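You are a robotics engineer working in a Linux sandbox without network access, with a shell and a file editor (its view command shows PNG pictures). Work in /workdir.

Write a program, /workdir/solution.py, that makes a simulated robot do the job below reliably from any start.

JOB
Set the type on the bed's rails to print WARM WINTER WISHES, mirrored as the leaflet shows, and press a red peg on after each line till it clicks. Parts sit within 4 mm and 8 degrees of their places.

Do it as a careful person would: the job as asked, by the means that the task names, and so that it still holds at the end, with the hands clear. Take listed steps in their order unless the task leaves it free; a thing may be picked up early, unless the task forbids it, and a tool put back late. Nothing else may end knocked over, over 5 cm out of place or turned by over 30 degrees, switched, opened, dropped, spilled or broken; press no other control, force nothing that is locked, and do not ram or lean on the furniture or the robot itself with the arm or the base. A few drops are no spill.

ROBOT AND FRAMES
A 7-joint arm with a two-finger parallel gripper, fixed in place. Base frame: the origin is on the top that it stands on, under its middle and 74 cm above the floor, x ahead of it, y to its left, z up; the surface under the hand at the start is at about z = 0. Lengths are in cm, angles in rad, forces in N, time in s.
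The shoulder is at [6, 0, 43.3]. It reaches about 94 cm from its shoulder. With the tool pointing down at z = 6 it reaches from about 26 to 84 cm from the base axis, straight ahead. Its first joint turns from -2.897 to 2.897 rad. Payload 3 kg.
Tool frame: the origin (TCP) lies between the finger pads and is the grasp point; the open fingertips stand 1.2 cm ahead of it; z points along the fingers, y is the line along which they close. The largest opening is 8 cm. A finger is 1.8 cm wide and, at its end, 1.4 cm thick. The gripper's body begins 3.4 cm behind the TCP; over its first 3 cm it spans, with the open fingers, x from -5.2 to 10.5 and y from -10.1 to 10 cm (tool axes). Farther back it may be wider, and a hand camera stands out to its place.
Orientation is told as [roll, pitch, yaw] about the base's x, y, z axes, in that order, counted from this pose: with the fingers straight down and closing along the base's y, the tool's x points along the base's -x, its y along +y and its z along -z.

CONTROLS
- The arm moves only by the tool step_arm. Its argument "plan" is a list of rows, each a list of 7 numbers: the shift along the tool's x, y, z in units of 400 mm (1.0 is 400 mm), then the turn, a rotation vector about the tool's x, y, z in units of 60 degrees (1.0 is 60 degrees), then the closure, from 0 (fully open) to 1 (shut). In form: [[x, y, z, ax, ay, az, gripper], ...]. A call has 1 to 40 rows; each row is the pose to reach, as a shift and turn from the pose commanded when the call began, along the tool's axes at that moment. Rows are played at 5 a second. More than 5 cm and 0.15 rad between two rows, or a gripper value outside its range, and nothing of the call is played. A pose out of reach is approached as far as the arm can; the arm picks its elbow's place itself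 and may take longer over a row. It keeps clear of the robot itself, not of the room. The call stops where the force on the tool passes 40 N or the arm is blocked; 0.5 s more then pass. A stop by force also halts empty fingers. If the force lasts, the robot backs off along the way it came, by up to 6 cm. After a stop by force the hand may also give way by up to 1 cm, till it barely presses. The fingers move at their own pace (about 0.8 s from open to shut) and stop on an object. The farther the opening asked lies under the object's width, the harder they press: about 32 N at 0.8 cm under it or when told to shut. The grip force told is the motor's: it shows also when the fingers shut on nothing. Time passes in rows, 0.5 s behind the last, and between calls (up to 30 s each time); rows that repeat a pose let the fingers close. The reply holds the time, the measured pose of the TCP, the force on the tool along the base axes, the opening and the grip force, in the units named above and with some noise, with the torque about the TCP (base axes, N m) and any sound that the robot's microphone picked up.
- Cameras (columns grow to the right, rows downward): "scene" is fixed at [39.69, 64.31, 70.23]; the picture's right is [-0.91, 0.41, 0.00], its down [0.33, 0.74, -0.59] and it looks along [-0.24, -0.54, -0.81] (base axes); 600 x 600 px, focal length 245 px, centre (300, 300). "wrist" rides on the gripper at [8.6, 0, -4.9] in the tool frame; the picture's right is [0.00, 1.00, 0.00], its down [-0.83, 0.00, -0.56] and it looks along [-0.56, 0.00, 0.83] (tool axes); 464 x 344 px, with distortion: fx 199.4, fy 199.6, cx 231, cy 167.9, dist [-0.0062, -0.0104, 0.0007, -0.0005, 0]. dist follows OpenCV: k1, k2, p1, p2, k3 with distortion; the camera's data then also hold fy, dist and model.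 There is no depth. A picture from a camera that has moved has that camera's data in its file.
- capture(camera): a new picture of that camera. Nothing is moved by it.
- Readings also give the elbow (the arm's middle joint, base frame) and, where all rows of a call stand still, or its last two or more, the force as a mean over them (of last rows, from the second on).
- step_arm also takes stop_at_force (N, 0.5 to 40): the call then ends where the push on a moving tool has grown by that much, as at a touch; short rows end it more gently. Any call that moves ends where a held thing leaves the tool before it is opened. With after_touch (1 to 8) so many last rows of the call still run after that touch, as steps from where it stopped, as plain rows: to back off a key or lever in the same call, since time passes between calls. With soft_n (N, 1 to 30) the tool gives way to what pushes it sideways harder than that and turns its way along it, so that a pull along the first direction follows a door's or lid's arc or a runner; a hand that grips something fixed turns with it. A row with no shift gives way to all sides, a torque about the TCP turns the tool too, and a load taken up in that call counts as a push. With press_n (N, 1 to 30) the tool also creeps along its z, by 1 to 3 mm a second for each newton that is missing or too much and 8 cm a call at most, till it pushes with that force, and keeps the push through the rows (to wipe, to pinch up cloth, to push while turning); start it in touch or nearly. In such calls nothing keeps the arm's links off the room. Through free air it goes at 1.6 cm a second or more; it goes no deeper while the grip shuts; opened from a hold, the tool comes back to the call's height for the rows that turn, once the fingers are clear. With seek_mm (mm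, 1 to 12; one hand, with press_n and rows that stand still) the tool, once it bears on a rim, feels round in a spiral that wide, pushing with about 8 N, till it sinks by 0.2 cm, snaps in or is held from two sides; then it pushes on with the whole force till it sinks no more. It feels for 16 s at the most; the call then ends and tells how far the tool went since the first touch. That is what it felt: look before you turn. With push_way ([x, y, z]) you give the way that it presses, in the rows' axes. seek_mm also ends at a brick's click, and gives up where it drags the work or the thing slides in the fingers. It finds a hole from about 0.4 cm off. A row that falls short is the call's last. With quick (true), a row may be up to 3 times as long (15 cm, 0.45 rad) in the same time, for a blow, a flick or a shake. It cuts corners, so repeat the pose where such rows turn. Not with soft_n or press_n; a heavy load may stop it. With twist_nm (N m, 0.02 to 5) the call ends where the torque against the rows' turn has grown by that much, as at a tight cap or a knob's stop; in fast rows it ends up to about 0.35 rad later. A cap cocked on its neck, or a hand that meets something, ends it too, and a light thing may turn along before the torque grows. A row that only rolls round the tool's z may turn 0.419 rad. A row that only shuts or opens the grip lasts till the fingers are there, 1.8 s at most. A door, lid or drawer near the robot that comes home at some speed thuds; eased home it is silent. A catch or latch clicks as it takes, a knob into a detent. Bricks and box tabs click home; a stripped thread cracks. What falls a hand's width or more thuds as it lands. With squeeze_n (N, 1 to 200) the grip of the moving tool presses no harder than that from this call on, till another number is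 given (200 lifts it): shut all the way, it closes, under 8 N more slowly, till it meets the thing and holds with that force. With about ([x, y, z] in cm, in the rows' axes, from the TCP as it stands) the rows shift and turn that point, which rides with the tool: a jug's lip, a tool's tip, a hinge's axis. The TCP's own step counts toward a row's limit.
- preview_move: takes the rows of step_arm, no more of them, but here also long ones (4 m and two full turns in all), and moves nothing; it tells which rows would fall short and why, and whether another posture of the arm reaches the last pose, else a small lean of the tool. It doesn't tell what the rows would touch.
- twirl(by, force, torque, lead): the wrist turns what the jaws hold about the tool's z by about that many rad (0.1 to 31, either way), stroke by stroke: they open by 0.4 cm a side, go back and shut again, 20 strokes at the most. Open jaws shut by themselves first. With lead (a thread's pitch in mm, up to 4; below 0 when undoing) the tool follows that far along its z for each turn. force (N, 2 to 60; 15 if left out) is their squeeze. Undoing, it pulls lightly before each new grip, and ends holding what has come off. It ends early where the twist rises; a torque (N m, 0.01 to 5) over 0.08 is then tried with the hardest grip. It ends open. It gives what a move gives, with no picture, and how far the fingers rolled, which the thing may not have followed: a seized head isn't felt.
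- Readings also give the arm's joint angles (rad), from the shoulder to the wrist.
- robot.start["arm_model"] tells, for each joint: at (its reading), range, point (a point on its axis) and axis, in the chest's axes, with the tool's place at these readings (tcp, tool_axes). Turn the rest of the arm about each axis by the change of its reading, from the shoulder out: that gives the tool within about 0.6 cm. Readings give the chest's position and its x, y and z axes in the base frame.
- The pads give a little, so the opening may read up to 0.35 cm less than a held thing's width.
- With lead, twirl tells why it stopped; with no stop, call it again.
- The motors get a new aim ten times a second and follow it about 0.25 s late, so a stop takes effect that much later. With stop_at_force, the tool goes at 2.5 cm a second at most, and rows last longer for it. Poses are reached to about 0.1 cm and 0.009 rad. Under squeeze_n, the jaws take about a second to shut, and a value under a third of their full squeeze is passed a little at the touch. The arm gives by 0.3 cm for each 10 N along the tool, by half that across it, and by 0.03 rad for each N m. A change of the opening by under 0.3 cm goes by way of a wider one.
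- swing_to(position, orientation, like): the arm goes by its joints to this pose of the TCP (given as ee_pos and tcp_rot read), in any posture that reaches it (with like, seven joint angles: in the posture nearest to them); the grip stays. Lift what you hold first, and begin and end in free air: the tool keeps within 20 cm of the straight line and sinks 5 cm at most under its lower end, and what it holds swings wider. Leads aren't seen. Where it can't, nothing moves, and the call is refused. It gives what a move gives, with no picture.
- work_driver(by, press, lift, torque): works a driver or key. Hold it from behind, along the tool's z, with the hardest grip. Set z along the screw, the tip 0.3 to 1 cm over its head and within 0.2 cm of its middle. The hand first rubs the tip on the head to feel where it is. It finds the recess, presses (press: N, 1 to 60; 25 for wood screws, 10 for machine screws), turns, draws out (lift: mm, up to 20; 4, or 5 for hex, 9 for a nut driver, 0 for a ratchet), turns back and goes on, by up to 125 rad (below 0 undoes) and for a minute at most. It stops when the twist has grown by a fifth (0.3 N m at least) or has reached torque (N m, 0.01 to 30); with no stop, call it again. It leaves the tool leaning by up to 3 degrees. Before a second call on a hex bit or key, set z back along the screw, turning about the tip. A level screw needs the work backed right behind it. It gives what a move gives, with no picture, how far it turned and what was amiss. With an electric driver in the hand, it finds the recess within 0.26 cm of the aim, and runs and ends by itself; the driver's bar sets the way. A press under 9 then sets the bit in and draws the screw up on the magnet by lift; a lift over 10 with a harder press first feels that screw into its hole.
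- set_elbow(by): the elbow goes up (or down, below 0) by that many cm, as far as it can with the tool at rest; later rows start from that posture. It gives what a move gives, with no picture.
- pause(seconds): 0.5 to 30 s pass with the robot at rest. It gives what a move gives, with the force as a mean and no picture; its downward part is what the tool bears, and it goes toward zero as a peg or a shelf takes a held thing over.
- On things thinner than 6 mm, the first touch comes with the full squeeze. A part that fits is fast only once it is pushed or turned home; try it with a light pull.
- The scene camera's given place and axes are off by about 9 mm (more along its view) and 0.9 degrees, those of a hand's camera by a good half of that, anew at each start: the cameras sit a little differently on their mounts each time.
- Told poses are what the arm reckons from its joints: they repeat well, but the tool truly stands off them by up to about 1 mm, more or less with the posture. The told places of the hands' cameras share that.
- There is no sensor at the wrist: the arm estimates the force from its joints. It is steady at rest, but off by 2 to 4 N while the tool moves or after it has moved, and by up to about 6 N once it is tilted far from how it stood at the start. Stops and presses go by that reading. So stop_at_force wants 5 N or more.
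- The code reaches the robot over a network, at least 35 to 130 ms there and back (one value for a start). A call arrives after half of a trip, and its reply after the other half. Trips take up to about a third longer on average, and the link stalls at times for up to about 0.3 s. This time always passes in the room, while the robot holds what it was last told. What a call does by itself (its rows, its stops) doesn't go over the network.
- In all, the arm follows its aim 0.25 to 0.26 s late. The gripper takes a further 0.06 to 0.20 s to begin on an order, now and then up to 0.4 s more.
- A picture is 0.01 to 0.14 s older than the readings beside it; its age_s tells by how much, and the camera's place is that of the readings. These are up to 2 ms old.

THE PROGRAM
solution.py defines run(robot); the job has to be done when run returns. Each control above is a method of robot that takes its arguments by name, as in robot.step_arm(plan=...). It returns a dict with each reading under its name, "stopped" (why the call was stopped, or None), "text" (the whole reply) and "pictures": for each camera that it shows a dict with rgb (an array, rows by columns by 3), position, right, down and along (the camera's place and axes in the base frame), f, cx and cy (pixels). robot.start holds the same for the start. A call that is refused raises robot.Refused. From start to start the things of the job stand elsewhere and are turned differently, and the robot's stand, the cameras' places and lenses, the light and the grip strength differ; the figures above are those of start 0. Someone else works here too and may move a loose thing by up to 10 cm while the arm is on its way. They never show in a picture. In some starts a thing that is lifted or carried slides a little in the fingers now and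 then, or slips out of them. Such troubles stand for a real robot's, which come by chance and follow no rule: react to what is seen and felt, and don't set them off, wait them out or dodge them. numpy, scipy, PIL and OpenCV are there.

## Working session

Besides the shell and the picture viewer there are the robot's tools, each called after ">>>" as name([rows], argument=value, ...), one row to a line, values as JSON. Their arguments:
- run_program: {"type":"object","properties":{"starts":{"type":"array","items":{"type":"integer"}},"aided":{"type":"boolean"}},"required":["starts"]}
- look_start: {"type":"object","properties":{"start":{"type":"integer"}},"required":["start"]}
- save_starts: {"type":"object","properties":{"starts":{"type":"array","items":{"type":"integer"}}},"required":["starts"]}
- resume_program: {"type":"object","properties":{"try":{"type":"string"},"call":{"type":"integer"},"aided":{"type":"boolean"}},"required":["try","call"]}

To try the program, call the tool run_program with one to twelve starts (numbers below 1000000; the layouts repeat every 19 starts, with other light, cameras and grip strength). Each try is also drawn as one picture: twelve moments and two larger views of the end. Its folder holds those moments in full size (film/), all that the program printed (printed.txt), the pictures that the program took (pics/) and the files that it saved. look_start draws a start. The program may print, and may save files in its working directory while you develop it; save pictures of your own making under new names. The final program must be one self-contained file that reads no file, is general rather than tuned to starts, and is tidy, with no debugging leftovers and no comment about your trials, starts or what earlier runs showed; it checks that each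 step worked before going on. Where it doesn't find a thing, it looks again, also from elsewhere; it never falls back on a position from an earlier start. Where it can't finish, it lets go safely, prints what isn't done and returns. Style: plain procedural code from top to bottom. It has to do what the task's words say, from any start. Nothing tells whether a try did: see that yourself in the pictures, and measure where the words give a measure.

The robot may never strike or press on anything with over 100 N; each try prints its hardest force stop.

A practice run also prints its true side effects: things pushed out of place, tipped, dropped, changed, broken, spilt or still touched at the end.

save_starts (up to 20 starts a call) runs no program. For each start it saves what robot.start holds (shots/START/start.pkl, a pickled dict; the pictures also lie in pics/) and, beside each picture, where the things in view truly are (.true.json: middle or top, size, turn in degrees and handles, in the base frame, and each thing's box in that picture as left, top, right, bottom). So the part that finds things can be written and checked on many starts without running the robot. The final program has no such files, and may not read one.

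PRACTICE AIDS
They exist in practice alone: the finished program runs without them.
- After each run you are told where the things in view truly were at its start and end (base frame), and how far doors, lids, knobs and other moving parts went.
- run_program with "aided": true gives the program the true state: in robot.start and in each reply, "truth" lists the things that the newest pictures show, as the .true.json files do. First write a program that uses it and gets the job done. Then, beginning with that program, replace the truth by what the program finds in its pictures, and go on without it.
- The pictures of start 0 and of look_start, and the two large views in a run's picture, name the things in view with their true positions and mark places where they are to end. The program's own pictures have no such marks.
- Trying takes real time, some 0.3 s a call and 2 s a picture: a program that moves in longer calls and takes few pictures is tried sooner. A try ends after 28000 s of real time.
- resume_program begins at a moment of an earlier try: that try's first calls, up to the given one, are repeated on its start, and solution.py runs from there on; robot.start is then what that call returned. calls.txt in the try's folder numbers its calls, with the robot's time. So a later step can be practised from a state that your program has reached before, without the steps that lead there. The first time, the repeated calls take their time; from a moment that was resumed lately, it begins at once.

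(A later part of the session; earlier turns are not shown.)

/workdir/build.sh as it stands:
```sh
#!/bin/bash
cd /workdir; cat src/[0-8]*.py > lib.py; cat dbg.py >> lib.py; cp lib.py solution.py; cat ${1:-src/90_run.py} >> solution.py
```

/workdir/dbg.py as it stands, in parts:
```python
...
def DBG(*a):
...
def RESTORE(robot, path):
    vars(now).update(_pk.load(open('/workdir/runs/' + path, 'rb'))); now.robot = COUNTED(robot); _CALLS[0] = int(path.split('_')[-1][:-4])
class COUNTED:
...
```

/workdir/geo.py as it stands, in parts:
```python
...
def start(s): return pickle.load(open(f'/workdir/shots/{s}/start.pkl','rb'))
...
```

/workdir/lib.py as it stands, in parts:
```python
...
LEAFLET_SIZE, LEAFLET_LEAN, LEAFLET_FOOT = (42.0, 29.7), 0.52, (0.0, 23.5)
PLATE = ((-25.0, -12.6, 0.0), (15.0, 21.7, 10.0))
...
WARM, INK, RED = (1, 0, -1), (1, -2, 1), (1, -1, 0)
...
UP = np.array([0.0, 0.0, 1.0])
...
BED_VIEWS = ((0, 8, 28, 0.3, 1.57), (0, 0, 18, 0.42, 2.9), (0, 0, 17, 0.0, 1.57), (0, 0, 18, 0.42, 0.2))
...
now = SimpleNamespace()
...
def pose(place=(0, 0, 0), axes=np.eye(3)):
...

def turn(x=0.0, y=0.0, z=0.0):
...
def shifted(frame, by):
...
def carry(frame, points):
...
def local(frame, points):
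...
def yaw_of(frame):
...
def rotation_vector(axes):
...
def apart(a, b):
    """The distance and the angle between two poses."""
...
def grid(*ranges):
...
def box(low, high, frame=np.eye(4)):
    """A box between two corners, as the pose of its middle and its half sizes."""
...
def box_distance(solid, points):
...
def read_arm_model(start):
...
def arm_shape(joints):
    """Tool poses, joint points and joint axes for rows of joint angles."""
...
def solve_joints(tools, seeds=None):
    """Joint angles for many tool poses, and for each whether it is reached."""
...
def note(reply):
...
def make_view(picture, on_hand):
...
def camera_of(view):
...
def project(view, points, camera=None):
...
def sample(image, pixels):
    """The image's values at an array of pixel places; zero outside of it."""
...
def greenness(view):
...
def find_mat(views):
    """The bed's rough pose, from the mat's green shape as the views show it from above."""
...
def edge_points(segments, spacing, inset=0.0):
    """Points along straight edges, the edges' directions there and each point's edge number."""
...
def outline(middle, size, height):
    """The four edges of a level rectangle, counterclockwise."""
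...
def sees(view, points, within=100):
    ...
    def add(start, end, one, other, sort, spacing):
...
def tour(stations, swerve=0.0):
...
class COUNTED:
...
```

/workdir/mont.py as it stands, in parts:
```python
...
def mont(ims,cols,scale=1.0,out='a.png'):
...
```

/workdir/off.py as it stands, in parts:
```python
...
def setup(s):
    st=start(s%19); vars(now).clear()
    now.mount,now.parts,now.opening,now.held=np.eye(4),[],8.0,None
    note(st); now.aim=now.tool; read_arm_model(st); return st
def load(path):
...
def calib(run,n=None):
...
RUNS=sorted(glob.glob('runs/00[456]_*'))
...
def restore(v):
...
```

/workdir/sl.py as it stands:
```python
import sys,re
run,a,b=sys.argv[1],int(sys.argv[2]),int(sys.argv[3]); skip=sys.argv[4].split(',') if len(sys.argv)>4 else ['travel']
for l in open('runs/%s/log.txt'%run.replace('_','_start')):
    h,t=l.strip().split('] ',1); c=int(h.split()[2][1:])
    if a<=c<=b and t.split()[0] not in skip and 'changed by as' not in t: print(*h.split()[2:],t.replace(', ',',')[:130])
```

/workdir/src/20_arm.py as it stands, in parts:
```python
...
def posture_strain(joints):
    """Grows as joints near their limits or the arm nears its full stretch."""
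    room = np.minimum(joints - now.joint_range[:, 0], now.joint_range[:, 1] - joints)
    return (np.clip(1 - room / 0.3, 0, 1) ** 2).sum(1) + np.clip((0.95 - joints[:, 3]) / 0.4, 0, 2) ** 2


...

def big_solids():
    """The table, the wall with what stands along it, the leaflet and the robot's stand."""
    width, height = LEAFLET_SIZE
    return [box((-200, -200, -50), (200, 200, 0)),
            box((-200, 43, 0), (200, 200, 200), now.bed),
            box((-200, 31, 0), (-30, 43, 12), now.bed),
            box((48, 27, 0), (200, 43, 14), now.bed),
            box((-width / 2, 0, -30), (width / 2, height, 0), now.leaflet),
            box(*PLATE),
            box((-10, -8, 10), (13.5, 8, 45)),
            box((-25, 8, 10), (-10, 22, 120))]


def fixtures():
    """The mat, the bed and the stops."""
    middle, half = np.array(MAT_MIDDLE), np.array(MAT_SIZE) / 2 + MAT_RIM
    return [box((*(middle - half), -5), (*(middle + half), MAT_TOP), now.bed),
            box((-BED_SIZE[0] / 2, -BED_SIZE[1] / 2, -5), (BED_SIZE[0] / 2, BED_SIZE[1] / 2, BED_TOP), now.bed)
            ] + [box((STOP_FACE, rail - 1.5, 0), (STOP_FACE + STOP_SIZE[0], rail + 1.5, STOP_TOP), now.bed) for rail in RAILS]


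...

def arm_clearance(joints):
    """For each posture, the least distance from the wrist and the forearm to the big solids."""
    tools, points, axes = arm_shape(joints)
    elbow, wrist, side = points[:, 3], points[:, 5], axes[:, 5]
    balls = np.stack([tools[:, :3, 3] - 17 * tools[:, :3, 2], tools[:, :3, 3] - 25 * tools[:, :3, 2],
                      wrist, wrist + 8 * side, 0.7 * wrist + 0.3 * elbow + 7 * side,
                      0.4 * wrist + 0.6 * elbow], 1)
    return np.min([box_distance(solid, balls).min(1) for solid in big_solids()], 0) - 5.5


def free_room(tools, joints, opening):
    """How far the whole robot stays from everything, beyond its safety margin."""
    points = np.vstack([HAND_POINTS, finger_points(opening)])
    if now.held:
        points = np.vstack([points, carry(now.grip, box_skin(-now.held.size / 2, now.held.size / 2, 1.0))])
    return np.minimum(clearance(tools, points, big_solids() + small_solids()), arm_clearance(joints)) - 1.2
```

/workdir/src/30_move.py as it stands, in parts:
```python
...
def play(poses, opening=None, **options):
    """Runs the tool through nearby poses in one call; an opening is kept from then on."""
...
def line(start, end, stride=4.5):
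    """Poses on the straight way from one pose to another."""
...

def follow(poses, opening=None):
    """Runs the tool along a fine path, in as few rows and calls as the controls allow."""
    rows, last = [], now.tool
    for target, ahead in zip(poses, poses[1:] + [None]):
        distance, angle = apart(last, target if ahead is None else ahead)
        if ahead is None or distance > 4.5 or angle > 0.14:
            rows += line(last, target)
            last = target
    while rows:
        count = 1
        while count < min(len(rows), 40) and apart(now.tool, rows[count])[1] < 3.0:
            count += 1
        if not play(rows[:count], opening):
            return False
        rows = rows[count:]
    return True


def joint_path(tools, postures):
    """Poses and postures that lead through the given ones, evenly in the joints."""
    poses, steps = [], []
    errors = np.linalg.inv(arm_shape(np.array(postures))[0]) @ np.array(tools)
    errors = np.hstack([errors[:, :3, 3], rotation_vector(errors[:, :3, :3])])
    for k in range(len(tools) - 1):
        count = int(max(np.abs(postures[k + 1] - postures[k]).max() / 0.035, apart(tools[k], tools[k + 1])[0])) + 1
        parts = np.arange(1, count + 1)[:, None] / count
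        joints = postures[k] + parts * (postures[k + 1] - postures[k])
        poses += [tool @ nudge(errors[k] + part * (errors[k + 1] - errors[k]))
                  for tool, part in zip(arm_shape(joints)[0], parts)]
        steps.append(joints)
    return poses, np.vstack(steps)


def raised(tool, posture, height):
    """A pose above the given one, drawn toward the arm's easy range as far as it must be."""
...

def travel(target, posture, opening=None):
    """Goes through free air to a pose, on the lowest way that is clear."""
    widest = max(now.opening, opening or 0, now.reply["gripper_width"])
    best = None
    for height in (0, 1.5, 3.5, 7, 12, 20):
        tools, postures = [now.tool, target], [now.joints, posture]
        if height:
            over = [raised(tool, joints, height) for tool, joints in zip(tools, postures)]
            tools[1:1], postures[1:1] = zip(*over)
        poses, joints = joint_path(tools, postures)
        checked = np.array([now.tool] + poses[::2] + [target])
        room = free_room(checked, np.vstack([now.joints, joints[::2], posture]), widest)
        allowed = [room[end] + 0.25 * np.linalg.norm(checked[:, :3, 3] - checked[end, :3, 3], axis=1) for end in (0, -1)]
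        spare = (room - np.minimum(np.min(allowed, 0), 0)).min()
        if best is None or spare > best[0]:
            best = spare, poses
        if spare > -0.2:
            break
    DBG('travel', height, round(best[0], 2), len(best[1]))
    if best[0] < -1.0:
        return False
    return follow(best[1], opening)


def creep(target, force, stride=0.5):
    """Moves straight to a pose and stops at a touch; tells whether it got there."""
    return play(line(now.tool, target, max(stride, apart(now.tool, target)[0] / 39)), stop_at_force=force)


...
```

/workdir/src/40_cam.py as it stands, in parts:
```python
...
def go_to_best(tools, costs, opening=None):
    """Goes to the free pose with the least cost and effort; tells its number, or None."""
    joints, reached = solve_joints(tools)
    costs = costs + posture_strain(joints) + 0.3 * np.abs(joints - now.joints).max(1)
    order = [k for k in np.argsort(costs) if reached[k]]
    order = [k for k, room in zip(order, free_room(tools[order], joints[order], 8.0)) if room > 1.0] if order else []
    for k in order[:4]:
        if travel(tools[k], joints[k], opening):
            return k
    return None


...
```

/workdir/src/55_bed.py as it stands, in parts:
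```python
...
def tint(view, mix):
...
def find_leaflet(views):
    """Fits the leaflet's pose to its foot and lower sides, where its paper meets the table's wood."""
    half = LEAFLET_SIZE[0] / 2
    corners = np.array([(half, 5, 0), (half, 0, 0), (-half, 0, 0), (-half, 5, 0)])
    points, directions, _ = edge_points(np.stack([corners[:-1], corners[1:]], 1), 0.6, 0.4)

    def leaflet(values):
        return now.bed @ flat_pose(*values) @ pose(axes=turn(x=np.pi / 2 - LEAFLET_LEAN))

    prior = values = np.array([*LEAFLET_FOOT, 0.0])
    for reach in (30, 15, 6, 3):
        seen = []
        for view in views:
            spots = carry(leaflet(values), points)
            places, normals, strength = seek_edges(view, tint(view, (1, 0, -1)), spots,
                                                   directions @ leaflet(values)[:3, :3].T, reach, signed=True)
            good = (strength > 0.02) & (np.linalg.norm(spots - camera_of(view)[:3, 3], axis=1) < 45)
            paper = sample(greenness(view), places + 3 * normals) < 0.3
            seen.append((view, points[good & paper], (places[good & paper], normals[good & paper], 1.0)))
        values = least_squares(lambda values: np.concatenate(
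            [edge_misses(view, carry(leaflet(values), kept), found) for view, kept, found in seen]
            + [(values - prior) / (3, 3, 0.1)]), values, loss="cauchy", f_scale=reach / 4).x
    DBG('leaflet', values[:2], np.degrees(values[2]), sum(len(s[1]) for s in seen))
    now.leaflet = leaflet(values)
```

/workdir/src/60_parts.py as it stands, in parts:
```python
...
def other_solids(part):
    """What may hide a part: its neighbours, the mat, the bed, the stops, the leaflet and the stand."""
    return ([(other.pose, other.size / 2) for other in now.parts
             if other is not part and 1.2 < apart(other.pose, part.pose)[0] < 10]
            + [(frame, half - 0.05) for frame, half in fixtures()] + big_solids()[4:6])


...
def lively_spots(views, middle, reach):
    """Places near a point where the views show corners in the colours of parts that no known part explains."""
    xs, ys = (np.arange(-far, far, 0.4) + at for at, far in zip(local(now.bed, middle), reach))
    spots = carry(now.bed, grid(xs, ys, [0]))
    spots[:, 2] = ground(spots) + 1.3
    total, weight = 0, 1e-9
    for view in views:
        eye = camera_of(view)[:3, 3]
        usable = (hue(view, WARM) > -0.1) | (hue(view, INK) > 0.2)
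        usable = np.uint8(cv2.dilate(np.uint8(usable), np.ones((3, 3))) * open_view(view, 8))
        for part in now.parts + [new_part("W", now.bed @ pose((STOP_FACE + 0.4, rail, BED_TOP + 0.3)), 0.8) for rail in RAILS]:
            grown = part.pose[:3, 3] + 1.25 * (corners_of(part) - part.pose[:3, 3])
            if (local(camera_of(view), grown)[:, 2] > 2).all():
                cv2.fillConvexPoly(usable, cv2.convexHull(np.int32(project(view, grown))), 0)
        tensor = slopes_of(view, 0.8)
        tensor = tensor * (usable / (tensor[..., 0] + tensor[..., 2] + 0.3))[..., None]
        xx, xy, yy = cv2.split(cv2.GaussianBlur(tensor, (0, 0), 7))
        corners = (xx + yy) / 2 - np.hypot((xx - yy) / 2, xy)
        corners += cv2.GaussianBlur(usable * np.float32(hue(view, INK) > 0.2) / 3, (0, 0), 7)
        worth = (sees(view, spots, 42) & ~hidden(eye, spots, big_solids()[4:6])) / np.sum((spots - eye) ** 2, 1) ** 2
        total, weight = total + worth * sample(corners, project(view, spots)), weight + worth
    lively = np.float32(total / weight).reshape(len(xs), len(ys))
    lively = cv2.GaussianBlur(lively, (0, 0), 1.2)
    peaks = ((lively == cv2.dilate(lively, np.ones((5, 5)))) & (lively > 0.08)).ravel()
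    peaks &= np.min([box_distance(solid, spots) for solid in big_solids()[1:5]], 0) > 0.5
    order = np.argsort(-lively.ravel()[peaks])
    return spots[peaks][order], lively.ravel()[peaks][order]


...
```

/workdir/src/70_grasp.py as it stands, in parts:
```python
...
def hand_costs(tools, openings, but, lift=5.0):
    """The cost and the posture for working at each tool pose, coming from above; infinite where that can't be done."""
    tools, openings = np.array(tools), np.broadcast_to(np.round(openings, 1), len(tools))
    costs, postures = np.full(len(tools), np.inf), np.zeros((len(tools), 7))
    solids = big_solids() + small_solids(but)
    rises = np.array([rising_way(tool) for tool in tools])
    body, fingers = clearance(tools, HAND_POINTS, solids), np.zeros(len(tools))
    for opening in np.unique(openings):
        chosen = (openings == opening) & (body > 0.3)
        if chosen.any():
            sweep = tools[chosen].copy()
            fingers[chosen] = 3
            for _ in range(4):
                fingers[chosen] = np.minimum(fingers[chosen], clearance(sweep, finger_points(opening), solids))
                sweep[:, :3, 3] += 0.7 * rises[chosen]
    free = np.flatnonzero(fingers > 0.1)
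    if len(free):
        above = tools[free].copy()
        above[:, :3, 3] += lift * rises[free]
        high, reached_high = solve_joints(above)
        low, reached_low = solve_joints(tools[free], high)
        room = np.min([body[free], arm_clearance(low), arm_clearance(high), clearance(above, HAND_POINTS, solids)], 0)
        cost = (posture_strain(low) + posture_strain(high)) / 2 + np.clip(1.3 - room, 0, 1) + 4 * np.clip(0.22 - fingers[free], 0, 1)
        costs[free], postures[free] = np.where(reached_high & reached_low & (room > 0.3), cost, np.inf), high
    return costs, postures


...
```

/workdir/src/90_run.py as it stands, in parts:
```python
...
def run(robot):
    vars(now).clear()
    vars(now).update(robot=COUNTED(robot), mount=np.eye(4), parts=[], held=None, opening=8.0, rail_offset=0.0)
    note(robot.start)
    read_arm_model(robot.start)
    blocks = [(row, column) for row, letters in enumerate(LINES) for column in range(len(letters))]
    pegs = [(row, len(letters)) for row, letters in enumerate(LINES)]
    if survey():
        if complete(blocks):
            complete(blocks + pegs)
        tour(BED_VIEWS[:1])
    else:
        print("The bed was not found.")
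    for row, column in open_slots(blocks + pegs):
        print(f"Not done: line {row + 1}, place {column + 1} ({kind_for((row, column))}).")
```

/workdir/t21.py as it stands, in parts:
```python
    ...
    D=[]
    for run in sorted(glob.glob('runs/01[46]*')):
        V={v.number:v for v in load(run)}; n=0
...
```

View /workdir/a.png

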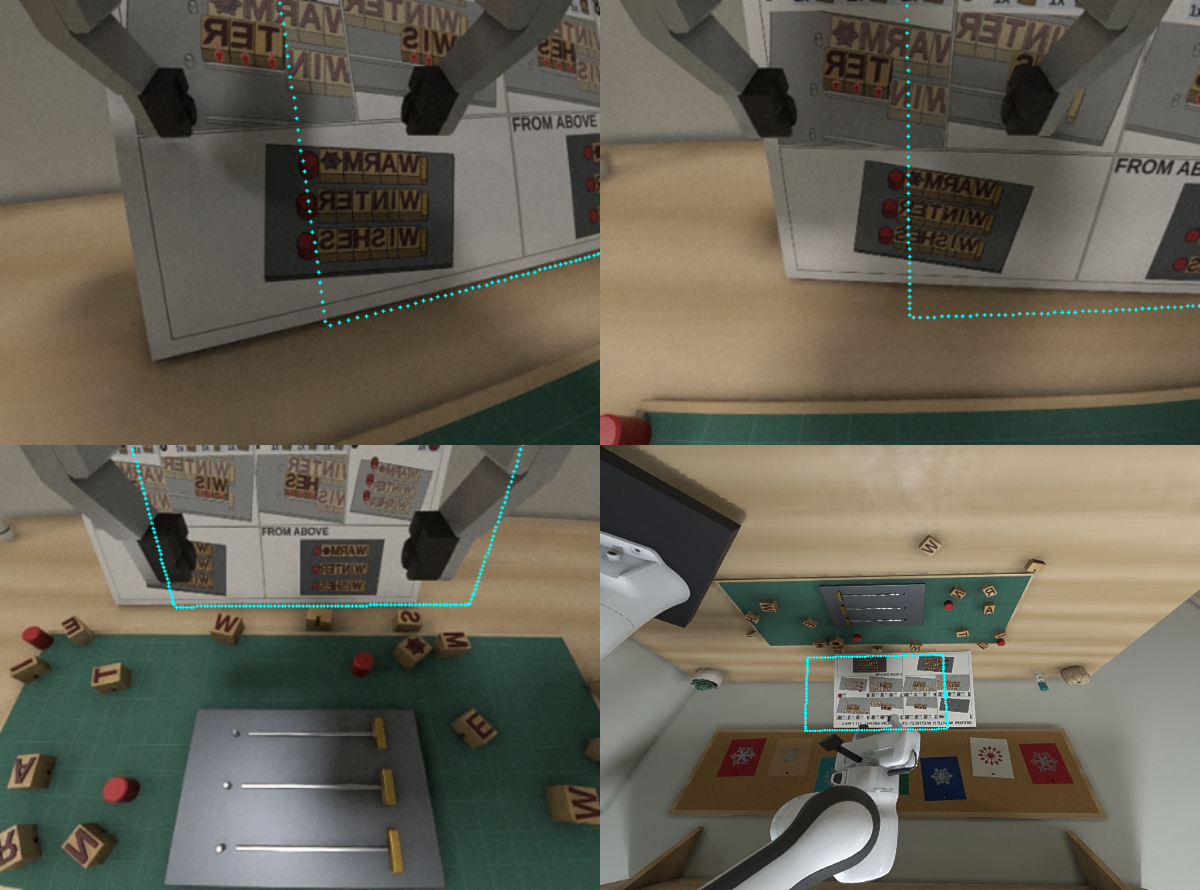

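```bash
cd /workdir && python - <<'E'
import re
s=open('src/55_bed.py').read()
old=s[s.index("    prior = values = np.array([*LEAFLET_FOOT, 0.0])"):s.index("        seen = []\n        for view in views:\n            spots = carry(leaflet(values), points)")]
new='''    choices = grid(np.arange(-14, 14.1, 1), LEAFLET_FOOT[1] + np.arange(-5, 5.1, 1), (-0.08, -0.04, 0, 0.04, 0.08))
    beside = points + np.array([1, -1])[:, None, None] * np.cross(UP, directions)
    spots = np.array([carry(leaflet(values), beside) for values in choices])
    contrast = 0
    for view in views:
        pixels = project(view, spots)
        wood, paper = np.moveaxis(sample(tint(view, WARM), pixels), 1, 0)
        usable = (sees(view, spots, 45) & (sample(greenness(view), pixels) < 0.3)).all(1)
        contrast = contrast + (usable * np.clip(wood - paper, -0.1, 0.1)).sum(1)
    prior = values = choices[contrast.argmax()]
    for reach in (12, 6, 3):
'''
s=s.replace(old,new)
open('src/55_bed.py','w').write(s)
E
./build.sh; cat > t23.py <<'E'
from off import *
import time
ims=[]; seen=set()
for run in sorted(glob.glob('runs/01[46]*'))+RUNS:
    s=int(run.split('start')[1])
    if s in seen: continue
    seen.add(s)
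    d=lib.DBG; lib.DBG=lambda *a:None; s,W=calib(run); lib.DBG=d
    t=time.time(); print(s,end=' '); find_leaflet(W[:16])
    v=W[0]; w,h=LEAFLET_SIZE
    pts,_,_=edge_points(outline((0,h/2),(w,h),0),0.5); sp=carry(now.leaflet,pts); sp=sp[local(camera_of(v),sp)[:,2]>2]
    im=v.rgb[:,:,::-1].copy()
    for a in project(v,sp): cv2.circle(im,(int(a[0]),int(a[1])),1,(255,255,0),-1)
    im=im[::-1,::-1][:170].copy(); cv2.putText(im,str(s),(4,18),0,0.6,(0,255,255),2); ims.append(cv2.resize(im,(348,128)))
print(time.time()-t)
mont(ims,4,1,'a.png')
E
export OMP_NUM_THREADS=1 OPENBLAS_NUM_THREADS=1; python t23.py
```

```text
0 leaflet [-1.28, 22.79] -3.79 506
1 leaflet [6.48, 21.28] 0.84 503
4 leaflet [0.62, 22.79] -1.55 504
8 leaflet [-0.1, 22.48] 0.04 507
10 leaflet [-5.77, 23.58] 0.99 446
11 leaflet [-1.45, 21.94] 1.04 514
15 leaflet [1.18, 23.52] 1.51 514
16 leaflet [0.75, 23.23] 0.39 495
17 leaflet [1.33, 23.33] 1.45 562
18 leaflet [-2.73, 23.64] -1.13 472
2 leaflet [0.81, 23.05] 0.28 580
3 leaflet [-2.72, 22.26] -1.53 529
5 leaflet [-0.79, 21.92] -1.59 243
6 leaflet [0.74, 23.31] -2.21 576
7 leaflet [-0.14, 22.44] 0.01 511
9 leaflet [-6.51, 24.01] -0.58 499
13 leaflet [1.3, 23.73] 0.83 524
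14 leaflet [6.87, 23.05] 1.44 573
19 leaflet [-1.17, 22.76] -3.79 557
25 leaflet [0.74, 23.3] -2.18 551
34 leaflet [0.94, 23.47] 1.62 538
0.639366626739502
```

View /workdir/a.png

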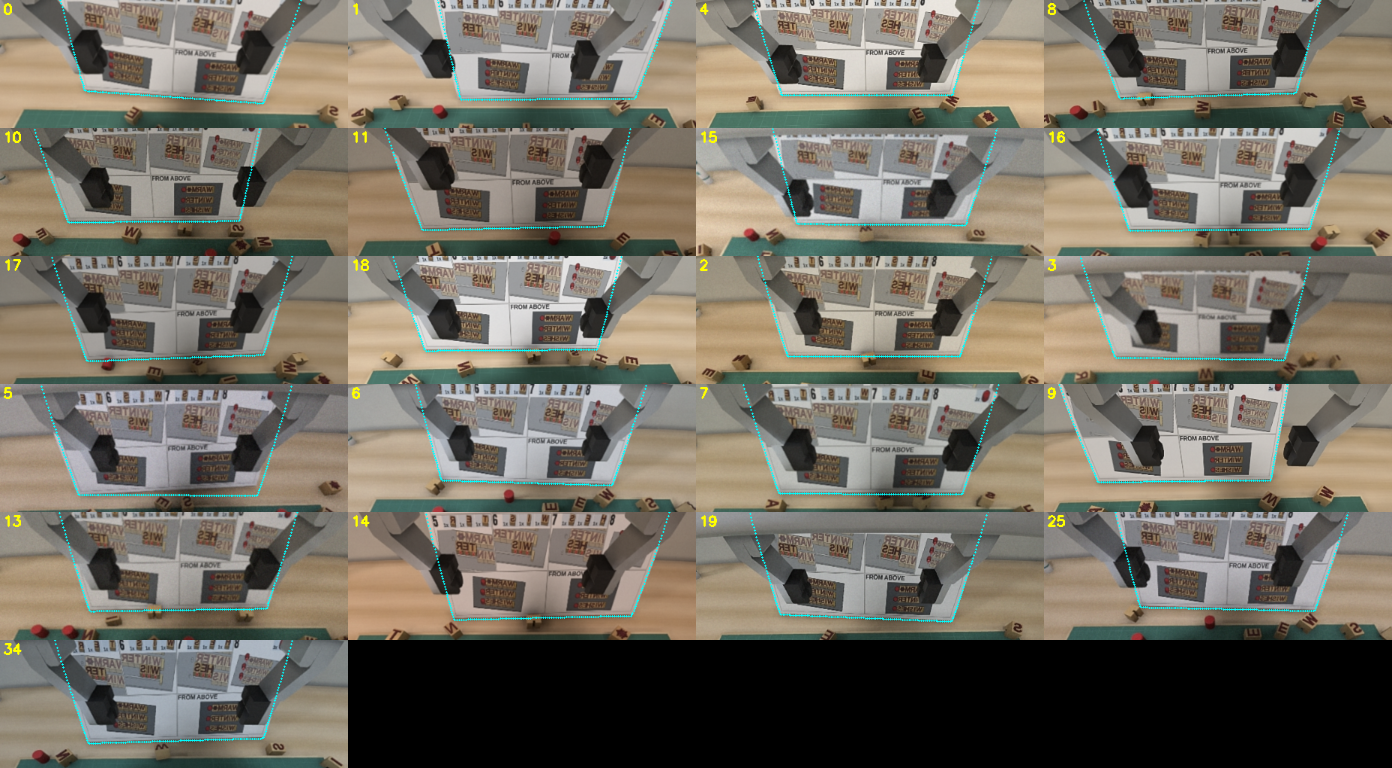

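```bash
cd /workdir && cat > t24.py <<'E'
from off import *
seen={}
lib.DBG=lambda *a:None
for run in sorted(glob.glob('runs/01[46]*'))+RUNS:
    s=int(run.split('start')[1])
    if s in seen or s>18: continue
    V=load(run); E=np.array([local(V[-1].state['bed'],v.state['reply']['elbow']) for v in V[3:] if 'bed' in getattr(v,'state',{})] or [[0,0,0]]); Q=np.array([v.state['joints'] for v in V[3:] if hasattr(v,'state')] or [np.zeros(7)])
    s,W=calib(run); seen[s]=(local(now.bed,[0,0,0])[:2].round(),round(np.degrees(-yaw_of(now.bed))),'elbow x',E[:,0].min().round(),E[:,0].max().round(),'y',E[:,1].max().round(),'zmin',E[:,2].min().round(),'q3',np.abs(Q[:,2]).max().round(2))
for s in sorted(seen): print(s,*seen[s])
E
python t24.py; python sl.py 016_7 0 2000 travel,grip,down,slid,placed,again,CHECK,shut | head -30
```

```text
0 [ 33. -25.] 135 elbow x -1.0 47.0 y 6.0 zmin 46.0 q3 0.69
1 [ 33. -24.] 180 elbow x -4.0 46.0 y 2.0 zmin 41.0 q3 0.7
2 [ 39. -24.] 180 elbow x 3.0 45.0 y 1.0 zmin 43.0 q3 0.72
3 [ 38. -24.] 90 elbow x 7.0 47.0 y 6.0 zmin 41.0 q3 0.67
4 [ 39. -24.] 135 elbow x 3.0 53.0 y 8.0 zmin 37.0 q3 0.76
5 [ 34. -24.] 135 elbow x 1.0 50.0 y 7.0 zmin 45.0 q3 0.71
6 [ 29. -24.] 90 elbow x -2.0 39.0 y 7.0 zmin 49.0 q3 1.01
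7 [ 38. -24.] 90 elbow x 7.0 63.0 y 3.0 zmin 47.0 q3 0.87
8 [ 44. -24.] 90 elbow x 11.0 58.0 y 8.0 zmin 38.0 q3 0.66
9 [ 38. -24.] 135 elbow x 3.0 61.0 y 7.0 zmin 48.0 q3 0.91
10 [ 43. -20.] 135 elbow x 7.0 57.0 y 6.0 zmin 41.0 q3 0.72
11 [ 38. -24.] 90 elbow x 6.0 59.0 y 5.0 zmin 44.0 q3 0.9
13 [ 44. -24.] 90 elbow x 0 0 y 0 zmin 0 q3 0.0
14 [ 34. -24.] 90 elbow x 0 0 y 0 zmin 0 q3 0.0
15 [ 43. -24.] -180 elbow x 6.0 40.0 y 3.0 zmin 40.0 q3 0.71
16 [ 38. -25.] 90 elbow x 6.0 40.0 y 6.0 zmin 44.0 q3 0.8
17 [ 29. -24.] 135 elbow x -5.0 45.0 y 7.0 zmin 53.0 q3 1.59
18 [ 44. -19.] 135 elbow x 7.0 35.0 y 7.0 zmin 43.0 q3 0.77
c0 v1 mat 0.82
c8 v5 calib [0.53,0.33,0.71] [-0.47,0.21,-0.24] [24.41,38.49] -89.91 649 0.28
c32 v17 calib [0.52,0.35,0.71] [-0.42,0.21,-0.17] [24.41,38.49] -90.0 1641 0.26
c32 v17 leaflet [-0.14,22.44] 0.01 512
c32 v17 scan *AEEHIIMNRRSSTWWWooo 20 [[34.0,-9.0]]
c93 v29 aside [-11.37,-19.63,2.31] 21.72 0.0
c118 v34 STOP step_arm stopped in row 24: the arm was blocked (forearm on something outside); | HEARD None
c119 v34 STOP step_arm stopped in row 1: the arm was blocked (forearm on something outside);  | HEARD None
c120 v34 STOP step_arm stopped in row 1: the arm was blocked (forearm on something outside);  | HEARD None
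c121 v34 STOP step_arm stopped in row 1: the arm was blocked (forearm on something outside);  | HEARD None
c122 v34 STOP step_arm stopped in row 1: the arm was blocked (forearm on something outside);  | HEARD None
c123 v34 STOP step_arm stopped in row 1: the arm was blocked (forearm on something outside);  | HEARD None
c127 v36 scan *EEHIINRSSTWWooo 20 []
c158 v51 scan *EEHIINRSSTWWooo 20 [[34.0,-9.0]]
c161 v52 STOP step_arm stopped in row 12: the arm was blocked (forearm on something outside); | HEARD None
c162 v52 STOP step_arm stopped in row 1: the arm was blocked (forearm on something outside);  | HEARD None
c163 v52 STOP step_arm stopped in row 1: the arm was blocked (forearm on something outside);  | HEARD None
c164 v52 STOP step_arm stopped in row 1: the arm was blocked (forearm on something outside);  | HEARD None
c165 v52 STOP step_arm stopped in row 1: the arm was blocked (forearm on something outside);  | HEARD None
c166 v52 STOP step_arm stopped in row 1: the arm was blocked (forearm on something outside);  | HEARD None
c170 v54 scan *EEHIINRSSTWWooo 20 []
c200 v69 scan *EEHIINRSSTWWooo 20 []
c201 v69 STOP step_arm stopped in row 18: the arm was blocked (forearm on something outside); | HEARD None
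c204 v70 STOP step_arm stopped in row 1: the arm was blocked; the commanded pose is now the m | HEARD None
c207 v71 STOP step_arm stopped in row 1: the arm was blocked (forearm on something outside);  | HEARD None
c208 v71 STOP step_arm stopped in row 1: the arm was blocked (forearm on something outside);  | HEARD None
c209 v71 STOP step_arm stopped in row 1: the arm was blocked (forearm on something outside);  | HEARD None
c212 v72 STOP step_arm stopped in row 1: the arm was blocked (forearm on something outside);  | HEARD None
```

```bash
cd /workdir && cat > t25.py <<'E'
from off import *
lib.DBG=lambda *a:None
R=[]
for run in sorted(glob.glob('runs/01[46]*')):
    V=load(run); setup(int(run.split('start')[1]))
    for u,v in zip(V[2:],V[3:]):
        restore(v); j=now.joints; a=solve_joints([now.tool])[0]; b=solve_joints([now.tool],j)[0]
        e=[local(now.bed,arm_shape(x)[1][0,3]) for x in (j[None],a,b)]
        R.append([e[0][0],e[1][0],e[2][0],j[2],a[0,2],b[0,2],np.linalg.norm(e[0]-e[1]),np.linalg.norm(e[0]-local(now.bed,now.reply['elbow']))])
        if e[0][0]>52 or e[1][0]>52 or abs(j[2])>0.95: print(run[5:],v.number,np.round(R[-1],2),j.round(2),local(now.bed,now.tool[:3,3]).round(),round(np.degrees(np.arccos(-now.tool[2,2]))))
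R=np.array(R); print(np.percentile(R[:,6],[50,90,99,100]),R[:,7].max())
E
python t25.py | cut -c1-190 | tail -60
```

```text
014_start4 30 [52.13 46.6  52.52  0.61  0.57  0.59  6.39  0.11] [-1.82  0.6   0.61  2.83  0.08  0.01 -0.46] [38.  9.  7.] 22
014_start4 31 [52.94 53.33 52.59  0.48  0.57  0.41  0.48  0.09] [-1.64  0.81  0.48  2.77  0.09 -0.25 -0.47] [36. 10.  2.] 20
014_start8 44 [58.08 56.09 57.61  0.53  0.52  0.52  2.2   0.05] [-0.78  0.65  0.53  2.72 -0.74  0.09 -3.12] [38. 13.  7.] 19
014_start8 45 [55.44 54.26 55.62  0.32  0.35  0.32  1.31  0.01] [-0.53  0.79  0.32  2.64 -0.79 -0.05 -3.05] [36. 13.  2.] 20
014_start8 176 [56.21 55.69 55.02  0.54  0.49  0.44  0.58  0.05] [-0.6   0.88  0.54  2.83  0.33 -0.37 -2.08] [37.  7.  2.] 18
014_start8 177 [55.11 55.19 54.36  0.62  0.64  0.52  0.13  0.07] [-0.65  0.7   0.62  2.91  0.33 -0.28 -2.01] [37.  7.  6.] 18
014_start8 178 [51.43 54.93 46.57  0.4   0.54  0.19  3.7   0.06] [-0.43  0.7   0.4   2.57  1.52  0.68 -0.07] [31. 12.  6.] 54
014_start8 179 [50.77 52.05 46.03  0.42  0.48  0.19  1.33  0.07] [-0.44  0.62  0.42  2.62  1.53  0.7  -0.05] [31. 12.  8.] 54
016_start10 81 [57.35 56.18 57.5   0.7   0.85  0.63  1.72  0.04] [-1.8   0.68  0.7   2.91  0.22 -0.14 -0.96] [37. 12.  7.] 25
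016_start11 86 [58.56 53.24 54.63  0.9   0.57  0.68  6.58  0.11] [-1.02  0.88  0.9   2.82  0.72 -0.51  1.04] [36. 13.  7.] 19
016_start17 100 [18.24 16.85 17.02  1.26 -0.02  0.45  2.65  0.03] [-1.09  0.08  1.26  2.77 -0.32  0.41 -0.58] [-7.  0. 20.] 4
016_start17 101 [25.47 16.3  22.64  1.34  0.03  1.3  14.44  0.07] [-1.36  0.42  1.34  2.69 -0.74  0.53 -1.7 ] [-7.  3. 20.] 5
016_start17 152 [22.88 26.26 27.64  1.59  1.5   1.49  6.    0.08] [-1.48  0.25  1.59  2.88 -0.72  0.29 -3.39] [-7. -5. 20.] 4
016_start17 153 [18.65 16.4  16.64  1.35  0.02  0.56  4.51  0.05] [-1.13  0.13  1.35  2.77 -0.21  0.43 -2.47] [-8. -3. 20.] 5
016_start17 159 [23.45 26.29 27.96  1.57  1.51  1.5   5.06  0.07] [-1.48  0.28  1.57  2.87 -0.8   0.32 -3.33] [-7. -5. 20.] 4
016_start17 160 [18.72 16.39 16.64  1.35  0.02  0.57  4.69  0.07] [-1.13  0.13  1.35  2.77 -0.22  0.43 -2.46] [-8. -3. 20.] 5
016_start6 113 [20.68 27.4  25.81 -1.01 -0.09 -0.44  6.83  0.06] [ 1.19  0.22 -1.01  2.87 -0.17  0.54 -0.48] [29.  9. 15.] 27
016_start7 52 [50.83 64.02 44.77  0.62  0.97  0.34 16.48  0.08] [-0.78  0.56  0.62  2.8   1.9   0.12 -1.85] [38.  2.  7.] 25
016_start7 70 [62.18 64.19 63.76  0.87  0.97  0.95  3.19  0.04] [-1.3   0.8   0.87  3.01  0.75 -0.27 -0.98] [38.  2.  7.] 26
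016_start7 71 [62.55 64.65 64.26  0.87  0.96  0.95  3.4   0.05] [-1.3   0.82  0.87  3.01  0.74 -0.3  -0.98] [38.  2.  7.] 26
016_start7 72 [62.54 64.73 64.51  0.87  0.97  0.96  3.55  0.07] [-1.31  0.82  0.87  3.01  0.74 -0.3  -0.96] [38.  2.  7.] 26
016_start9 67 [61.24 59.02 61.27  0.51  0.58  0.51  3.97  0.04] [-2.26  0.79  0.51  2.82 -1.08  0.03 -2.76] [38.  5.  7.] 30
[ 3.039  9.981 16.627 29.064] 0.14155811664021486
```

```bash
cd /workdir && cp -r src old/src_016 && python - <<'E'
def edit(path, *pairs):
    s=open(path).read()
    for a,b in pairs:
        assert s.count(a)==1,(path,a,s.count(a))
        s=s.replace(a,b)
    open(path,'w').write(s)
def between(path,a,b):
    s=open(path).read(); i=s.index(a); return s[i:s.index(b,i)] if b else s[i:]
open('ed.py','w').write('''def edit(path, *pairs):
    s=open(path).read()
    for a,b in pairs:
        assert s.count(a)==1,(path,a,s.count(a))
        s=s.replace(a,b)
    open(path,'w').write(s)
def between(path,a,b):
    s=open(path).read(); i=s.index(a); return s[i:s.index(b,i)] if b else s[i:]
''')
P='src/20_arm.py'
edit(P,(between(P,'def big_solids','def fixtures'),'''def walls():
    """The back wall with what stands along it, and the side wall."""
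    return [box((-200, 43, 0), (200, 200, 200), now.bed), box((-200, 31, 0), (-30, 43, 12), now.bed),
            box((48, 27, 0), (200, 43, 20), now.bed), box((69, -200, 0), (200, 200, 200), now.bed)]


def screens():
    """The leaflet and the plate that the robot stands on."""
    width, height = LEAFLET_SIZE
    return [box((-width / 2, 0, -30), (width / 2, height, 0), now.leaflet), box(*PLATE)]


def big_solids():
    """The walls and the screens, the table, the robot's own column and the post behind it."""
    return walls() + screens() + [box((-200, -200, -50), (200, 200, 0)), box((-10, -8, 10), (13.5, 8, 45)),
                                  box((-25, 8, 10), (-10, 22, 120))]


'''),
(between(P,'def arm_clearance','def free_room'),'''def arm_clearance(joints):
    """For each posture, the least distance from the wrist, the forearm and the elbow to the big solids."""
    tools, points, axes = arm_shape(joints)
    elbow, wrist, side = points[:, 3], points[:, 5], axes[:, 5]
    balls = np.stack([tools[:, :3, 3] - 17 * tools[:, :3, 2], tools[:, :3, 3] - 25 * tools[:, :3, 2],
                      wrist, wrist + 8 * side, 0.7 * wrist + 0.3 * elbow + 7 * side,
                      0.4 * wrist + 0.6 * elbow], 1)
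    return np.min([box_distance(solid, balls).min(1) - 5.5 for solid in big_solids()]
                  + [box_distance(solid, elbow) - 11.5 for solid in walls()], 0)


'''),
('''    """Grows as joints near their limits or the arm nears its full stretch."""
    room = np.minimum(joints - now.joint_range[:, 0], now.joint_range[:, 1] - joints)
    return (np.clip(1 - room / 0.3, 0, 1) ** 2).sum(1) + np.clip((0.95 - joints[:, 3]) / 0.4, 0, 2) ** 2
''','''    """Grows as joints near their limits, the arm nears its full stretch or the elbow swings out."""
    room = np.minimum(joints - now.joint_range[:, 0], now.joint_range[:, 1] - joints)
    return ((np.clip(1 - room / 0.3, 0, 1) ** 2).sum(1) + np.clip((0.95 - joints[:, 3]) / 0.4, 0, 2) ** 2
            + 2 * np.clip(np.abs(joints[:, 2]) - 0.35, 0, 1))
'''))
P='src/60_parts.py'
edit(P,('+ big_solids()[4:6])','+ screens())'),('big_solids()[4:6]','screens()'),('for solid in big_solids()[1:5]], 0) > 0.5','for solid in walls() + screens()[:1]], 0) > 0.5'))
P='src/30_move.py'
edit(P,(between(P,'def follow','def joint_path'),'''def follow(poses, opening=None):
    """Runs the tool along a fine path in few rows and calls; if it meets something, it goes back and shuns that goal."""
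    rows = [now.tool]
    for target, ahead in zip(poses, poses[1:] + [None]):
        distance, angle = apart(rows[-1], target if ahead is None else ahead)
        if ahead is None or distance > 4.5 or angle > 0.14:
            rows += line(rows[-1], target)
    first = 1
    while first < len(rows):
        last = first + 1
        while last < min(len(rows), first + 40) and apart(now.tool, rows[last])[1] < 3.0:
            last += 1
        if not play(rows[first:last], opening):
            if any(word in str(now.reply["stopped"]) for word in ("blocked", "force")):
                now.shunned.append(rows[-1])
                reached = np.argmin([np.dot(apart(now.tool, row), (1, 30)) for row in rows[:last]])
                play(line(now.tool, rows[max(0, reached - 2)], 2.0))
            return False
        first = last
    return True


def shunning(tools):
    """An extra cost for tool poses near a goal that the arm was stopped on its way to."""
    return np.array([4.0 * sum(np.all(np.less(apart(tool, goal), (7, 0.5))) for goal in now.shunned) for tool in tools])


'''),
(between(P,'def travel','def creep'),'''def stopovers(target, posture):
    """Ever wider ways to a pose, as the poses and postures between: none, over both ends, or first a step aside."""
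    yield []
    for height in (1.5, 3.5, 7, 12, 20):
        yield [raised(now.tool, now.joints, height), raised(target, posture, height)]
    steps = [shifted(now.tool, turn(z=heading) @ (18, 0, 4)) for heading in np.arange(8) * np.pi / 4]
    for step, joints, reached in zip(steps, *solve_joints(steps, now.joints)):
        if reached:
            yield [(step, joints), raised(target, posture, 12)]


def travel(target, posture, opening=None):
    """Goes through free air to a pose, on the first way that is clear."""
    widest = max(now.opening, opening or 0, now.reply["gripper_width"])
    best = None
    for between in stopovers(target, posture):
        poses, joints = joint_path(*zip((now.tool, now.joints), *between, (target, posture)))
        checked = np.array([now.tool] + poses[::2] + [target])
        room = free_room(checked, np.vstack([now.joints, joints[::2], posture]), widest)
        allowed = [room[end] + 0.25 * np.linalg.norm(checked[:, :3, 3] - checked[end, :3, 3], axis=1) for end in (0, -1)]
        spare = (room - np.minimum(np.min(allowed, 0), 0)).min()
        if best is None or spare > best[0] + 0.1:
            best = spare, poses
        if best[0] > -0.3:
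            break
    DBG('travel', len(between), round(best[0], 2), len(best[1]))
    return best[0] > -1.0 and follow(best[1], opening)


'''))
edit('src/40_cam.py',('costs = costs + posture_strain(joints) + 0.3','costs = costs + shunning(tools) + posture_strain(joints) + 0.3'))
edit('src/70_grasp.py',('''cost = (posture_strain(low) + posture_strain(high)) / 2 + np.clip(1.3 - room, 0, 1) + 4 * np.clip(0.22 - fingers[free], 0, 1)
''','''cost = (posture_strain(low) + posture_strain(high)) / 2 + shunning(above)
        cost += np.clip(1.3 - room, 0, 1) + 4 * np.clip(0.22 - fingers[free], 0, 1)
'''))
edit('src/90_run.py',('rail_offset=0.0)','rail_offset=0.0, shunned=[])'))
edit('off.py',('now.mount,now.parts,now.opening,now.held=np.eye(4),[],8.0,None','now.mount,now.parts,now.opening,now.held,now.shunned=np.eye(4),[],8.0,None,[]'))
edit('dbg.py',("    vars(now).update(_pk.load","    now.shunned = []; vars(now).update(_pk.load"))
E
./build.sh; grep -n "big_solids()\[" src/*.py; ls runs/00[456]*/parts.pkl | wc -l; ls runs | grep start12; cat geo.py | head -30
```

```text
21
007_start12
008_start12
import numpy as np, cv2, pickle, json
def cam_of(p):
    R=np.array([p['right'],p['down'],p['along']],float).T
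    U,_,Vt=np.linalg.svd(R); R=U@Vt
    return dict(R=R,t=np.array(p['position'],float),f=np.array([p['f'],p.get('fy',p['f'])]),c=np.array([p['cx'],p['cy']]),k=np.array(p.get('dist',np.zeros(5)),float),rgb=p['rgb'])
def proj(c,P):
    q=(P-c['t'])@c['R']; z=np.maximum(q[...,2],1e-3); x=q[...,0]/z; y=q[...,1]/z
    r2=np.minimum(x*x+y*y,3.0); k=c['k']; s=1+r2*(k[0]+r2*k[1])
    return np.stack([x*s+2*k[2]*x*y+k[3]*(r2+2*x*x),y*s+k[2]*(r2+2*y*y)+2*k[3]*x*y],-1)*c['f']+c['c']
def ray(c,uv):
    K=np.array([[c['f'][0],0,c['c'][0]],[0,c['f'][1],c['c'][1]],[0,0,1]])
    q=cv2.undistortPoints(np.array(uv,float).reshape(-1,1,2),K,c['k']).reshape(-1,2)
    return np.c_[q,np.ones(len(q))]@c['R'].T
def onz(c,uv,z):
    d=ray(c,uv); return c['t']+d*((z-c['t'][2])/d[:,2:])
def ortho(c,x0,x1,y0,y1,z,s):
    X,Y=np.meshgrid(np.arange(x0,x1,s),np.arange(y1,y0,-s))
    uv=proj(c,np.dstack([X,Y,np.full_like(X,z)])).astype(np.float32)
    return cv2.remap(c['rgb'],uv[...,0],uv[...,1],cv2.INTER_CUBIC)
def start(s): return pickle.load(open(f'/workdir/shots/{s}/start.pkl','rb'))
def truth(s):
    T={}
    for c in ('scene','wrist'):
        for t in json.load(open(f'/workdir/shots/{s}/pics/000_{c}.true.json'))['things']: T[(t['name'],tuple(t['centre']))]=t
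    return list(T.values())
```

```bash
cd /workdir && export OMP_NUM_THREADS=1 OPENBLAS_NUM_THREADS=1; grep -h STOP runs/01[46]*/log.txt | sed 's/.*\] //; s/row [0-9]*/row/; s/| HEARD.*//' | sort | uniq -c | sort -rn | head; cat > t26.py <<'E'
from off import *
import time
for s in sorted(int(d) for d in os.listdir('shots')):
    setup(s); st=start(s); note(st); read_arm_model(st)
    v=make_view(st['pictures']['scene'],False); sc,now.bed=find_mat([v])
    now.leaflet = now.bed @ pose((*LEAFLET_FOOT, 0), turn(x=np.pi / 2 - LEAFLET_LEAN))
    log=[]; lib.DBG=lambda *a:log.append(a[1:3]); lib.follow=lambda p,o=None:True; lib.snap=lambda:1; t=time.time()
    r=tour(BED_VIEWS[:1])
    if not r or len(log)>1 or log[0][0] or log[0][1]<0: print(s,r,log,now.tool[:3,3].round(),round(time.time()-t,1))
E
python t26.py
```

```text
    294 STOP step_arm stopped in row: the force on the tool changed by as much as was ask 
    172 STOP step_arm stopped in row: the force on the tool changed by as much as was aske 
     14 STOP step_arm stopped in row: the arm was blocked (forearm on something outside);  
     10 STOP step_arm stopped in row: it sank and bears again, or is held from two sides;  
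      3 STOP step_arm stopped in row: the held thing left the tool; the commanded pose is  
      3 STOP step_arm stopped in row: the held thing left the tool; the commanded pose is 
      3 STOP step_arm stopped in row: the arm was blocked (forearm on something outside); 
      1 STOP step_arm stopped in row: the force on the tool passed its limit at 40 N (the 
      1 STOP step_arm stopped in row: the arm was blocked; the commanded pose is now the m 
12 [1] [(0, np.float64(-0.19))] [-9. 32. 26.] 0.1
```

```bash
cd /workdir && export OMP_NUM_THREADS=1 OPENBLAS_NUM_THREADS=1; head -c 900 runs/007_start12/printed.txt; head -12 runs/007_start12/log.txt | cut -c1-200; head -c 1500 runs/008_start12/printed.txt; cat > t27.py <<'E'
from off import *
s=12; setup(s); st=start(s)
v=make_view(st['pictures']['scene'],False); sc,now.bed=find_mat([v])
now.leaflet = now.bed @ pose((*LEAFLET_FOOT, 0), turn(x=np.pi / 2 - LEAFLET_LEAN))
print(now.joints, arm_shape(now.joints[None])[1][0].round())
def fol(poses,o=None):
    j=now.joints
    for r in [now.tool]+poses[:40:4]:
        j=solve_joints([r],j)[0][0]; P=arm_shape(j[None])[1][0]; print(r[:3,3].round(),j.round(2),free_room([r],j[None],8.).round(1),arm_clearance(j[None]).round(1),P[3].round(),P[5].round())
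    return True
lib.follow=fol; lib.snap=lambda:1
tour(BED_VIEWS[:1])
E
python t27.py
```

```text
[   0.3    0.0] 0.73 [25.0, 43.0] -1.57
[   1.3    0.0] {'stopped': None, 'text': "would fall short: row 4, 5, 6, 7, 8, 9, 10, 11, 12, 13, 14 (row 4: the arm would meet the robot's body; short by 2.9 cm and 0.035 rad; another posture of the
[   1.9    0.0] would fall short: row 2, 3, 4, 5, 6, 7, 8, 9, 10 (row 2: the arm would meet the robot's body; short by 3.2 cm and 0.017 rad; another posture of the arm reaches the last pose)
[   2.5    0.0] would fall short: row 1 (row 1: the arm would meet the robot's body; short by 37.0 cm and 0.105 rad; another posture of the arm reaches the last pose)
[   5.0    0.0] refused it found no way there; nothing moved
[ 0.78  -0.843  1.389  2.765  1.105  0.965  1.236] [[  6.  -0.  43.]
 [  6.  -0.  43.]
 [-11. -17.  64.]
 [-16. -10.  65.]
 [-12.  24.  47.]
 [-12.  24.  47.]
 [ -9.  32.  36.]]
travel 0 -0.19 43
[-9. 32. 26.] [ 1.02 -0.44  1.11  2.82  0.69  0.65  1.51] [-11.9] [-10.7] [-6. -5. 73.] [-9. 24. 47.]
[-9. 33. 27.] [ 1.56 -0.27  0.48  2.84  0.27  0.55  1.79] [-7.4] [-6.2] [ 2. -1. 76.] [-7. 24. 47.]
[-9. 35. 30.] [ 1.81 -0.29  0.15  2.79  0.2   0.58  1.75] [-5.6] [-4.4] [ 5. -1. 76.] [-5. 26. 50.]
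[-8. 38. 32.] [ 1.86 -0.3   0.03  2.74  0.22  0.62  1.64] [-4.1] [-2.9] [ 6. -2. 76.] [-3. 28. 52.]
[-5. 40. 34.] [ 1.82 -0.3  -0.02  2.68  0.27  0.65  1.52] [-2.5] [-1.3] [ 7. -1. 76.] [-1. 30. 54.]
[-2. 43. 35.] [ 1.74 -0.28 -0.04  2.63  0.32  0.68  1.39] [-0.4] [0.8] [ 6. -1. 76.] [ 2. 32. 55.]
[ 2. 45. 36.] [ 1.64 -0.24 -0.04  2.58  0.36  0.7   1.26] [1.8] [4.] [ 6.  1. 76.] [ 5. 34. 55.]
[ 7. 46. 35.] [ 1.53 -0.17 -0.04  2.53  0.39  0.72  1.14] [1.8] [7.9] [ 6.  3. 76.] [ 9. 36. 55.]
[12. 47. 33.] [ 1.41 -0.09 -0.04  2.48  0.4   0.72  1.04] [1.8] [12.1] [ 7.  5. 76.] [13. 37. 53.]
[18. 47. 31.] [ 1.3  -0.   -0.03  2.43  0.38  0.71  0.95] [1.8] [16.5] [ 8.  8. 75.] [18. 38. 51.]
[24. 46. 28.] [ 1.19  0.1  -0.03  2.39  0.33  0.68  0.89] [1.8] [17.6] [10. 10. 74.] [22. 38. 48.]
```

View /workdir/shots/12/pics/000_scene.png

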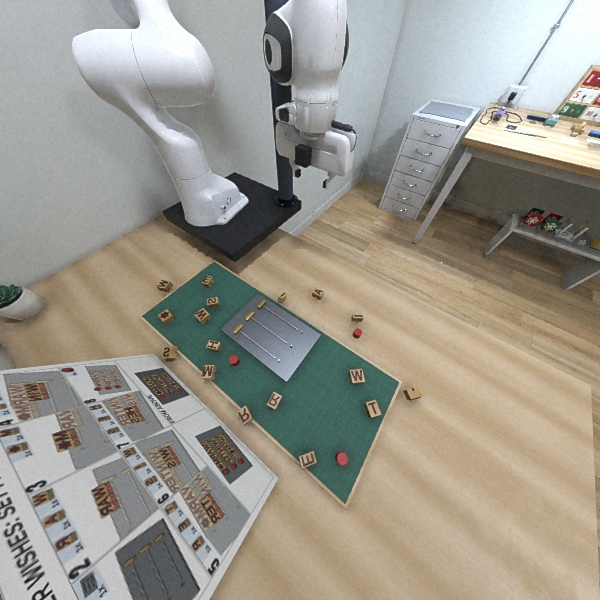

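```bash
cd /workdir && cat > exp6.py <<'E'


def rows_to(poses):
    rows = []
    for target in poses:
        step = np.linalg.inv(now.tool) @ target
        rows.append([*(step[:3, 3] / 40), *(rotation_vector(step[:3, :3]) / (np.pi / 3)), 0])
    return np.array(rows).tolist()

def run(robot):
    vars(now).update(robot=COUNTED(robot), mount=np.eye(4), parts=[], held=None, opening=8.0, rail_offset=0.0, shunned=[])
    note(robot.start); read_arm_model(robot.start)
    home = pose((40, 35, 28), now.tool[:3, :3])
    def probe():
        for h in range(8):
            step = shifted(now.tool, turn(z=h * np.pi / 4) @ (18, 0, 4))
            r = robot.preview_move(plan=rows_to([step, home]))
            print(h, r['text'][:130])
    probe()
    for by in (15, -15):
        r = note(robot.set_elbow(by=by)); print(by, now.joints, r['elbow'], r['stopped'], r['text'][:200].split('\n')[0])
        print(robot.preview_move(plan=rows_to([home])))
        if by > 0: probe()
E
./build.sh exp6.py
```

```text
(no output)
```

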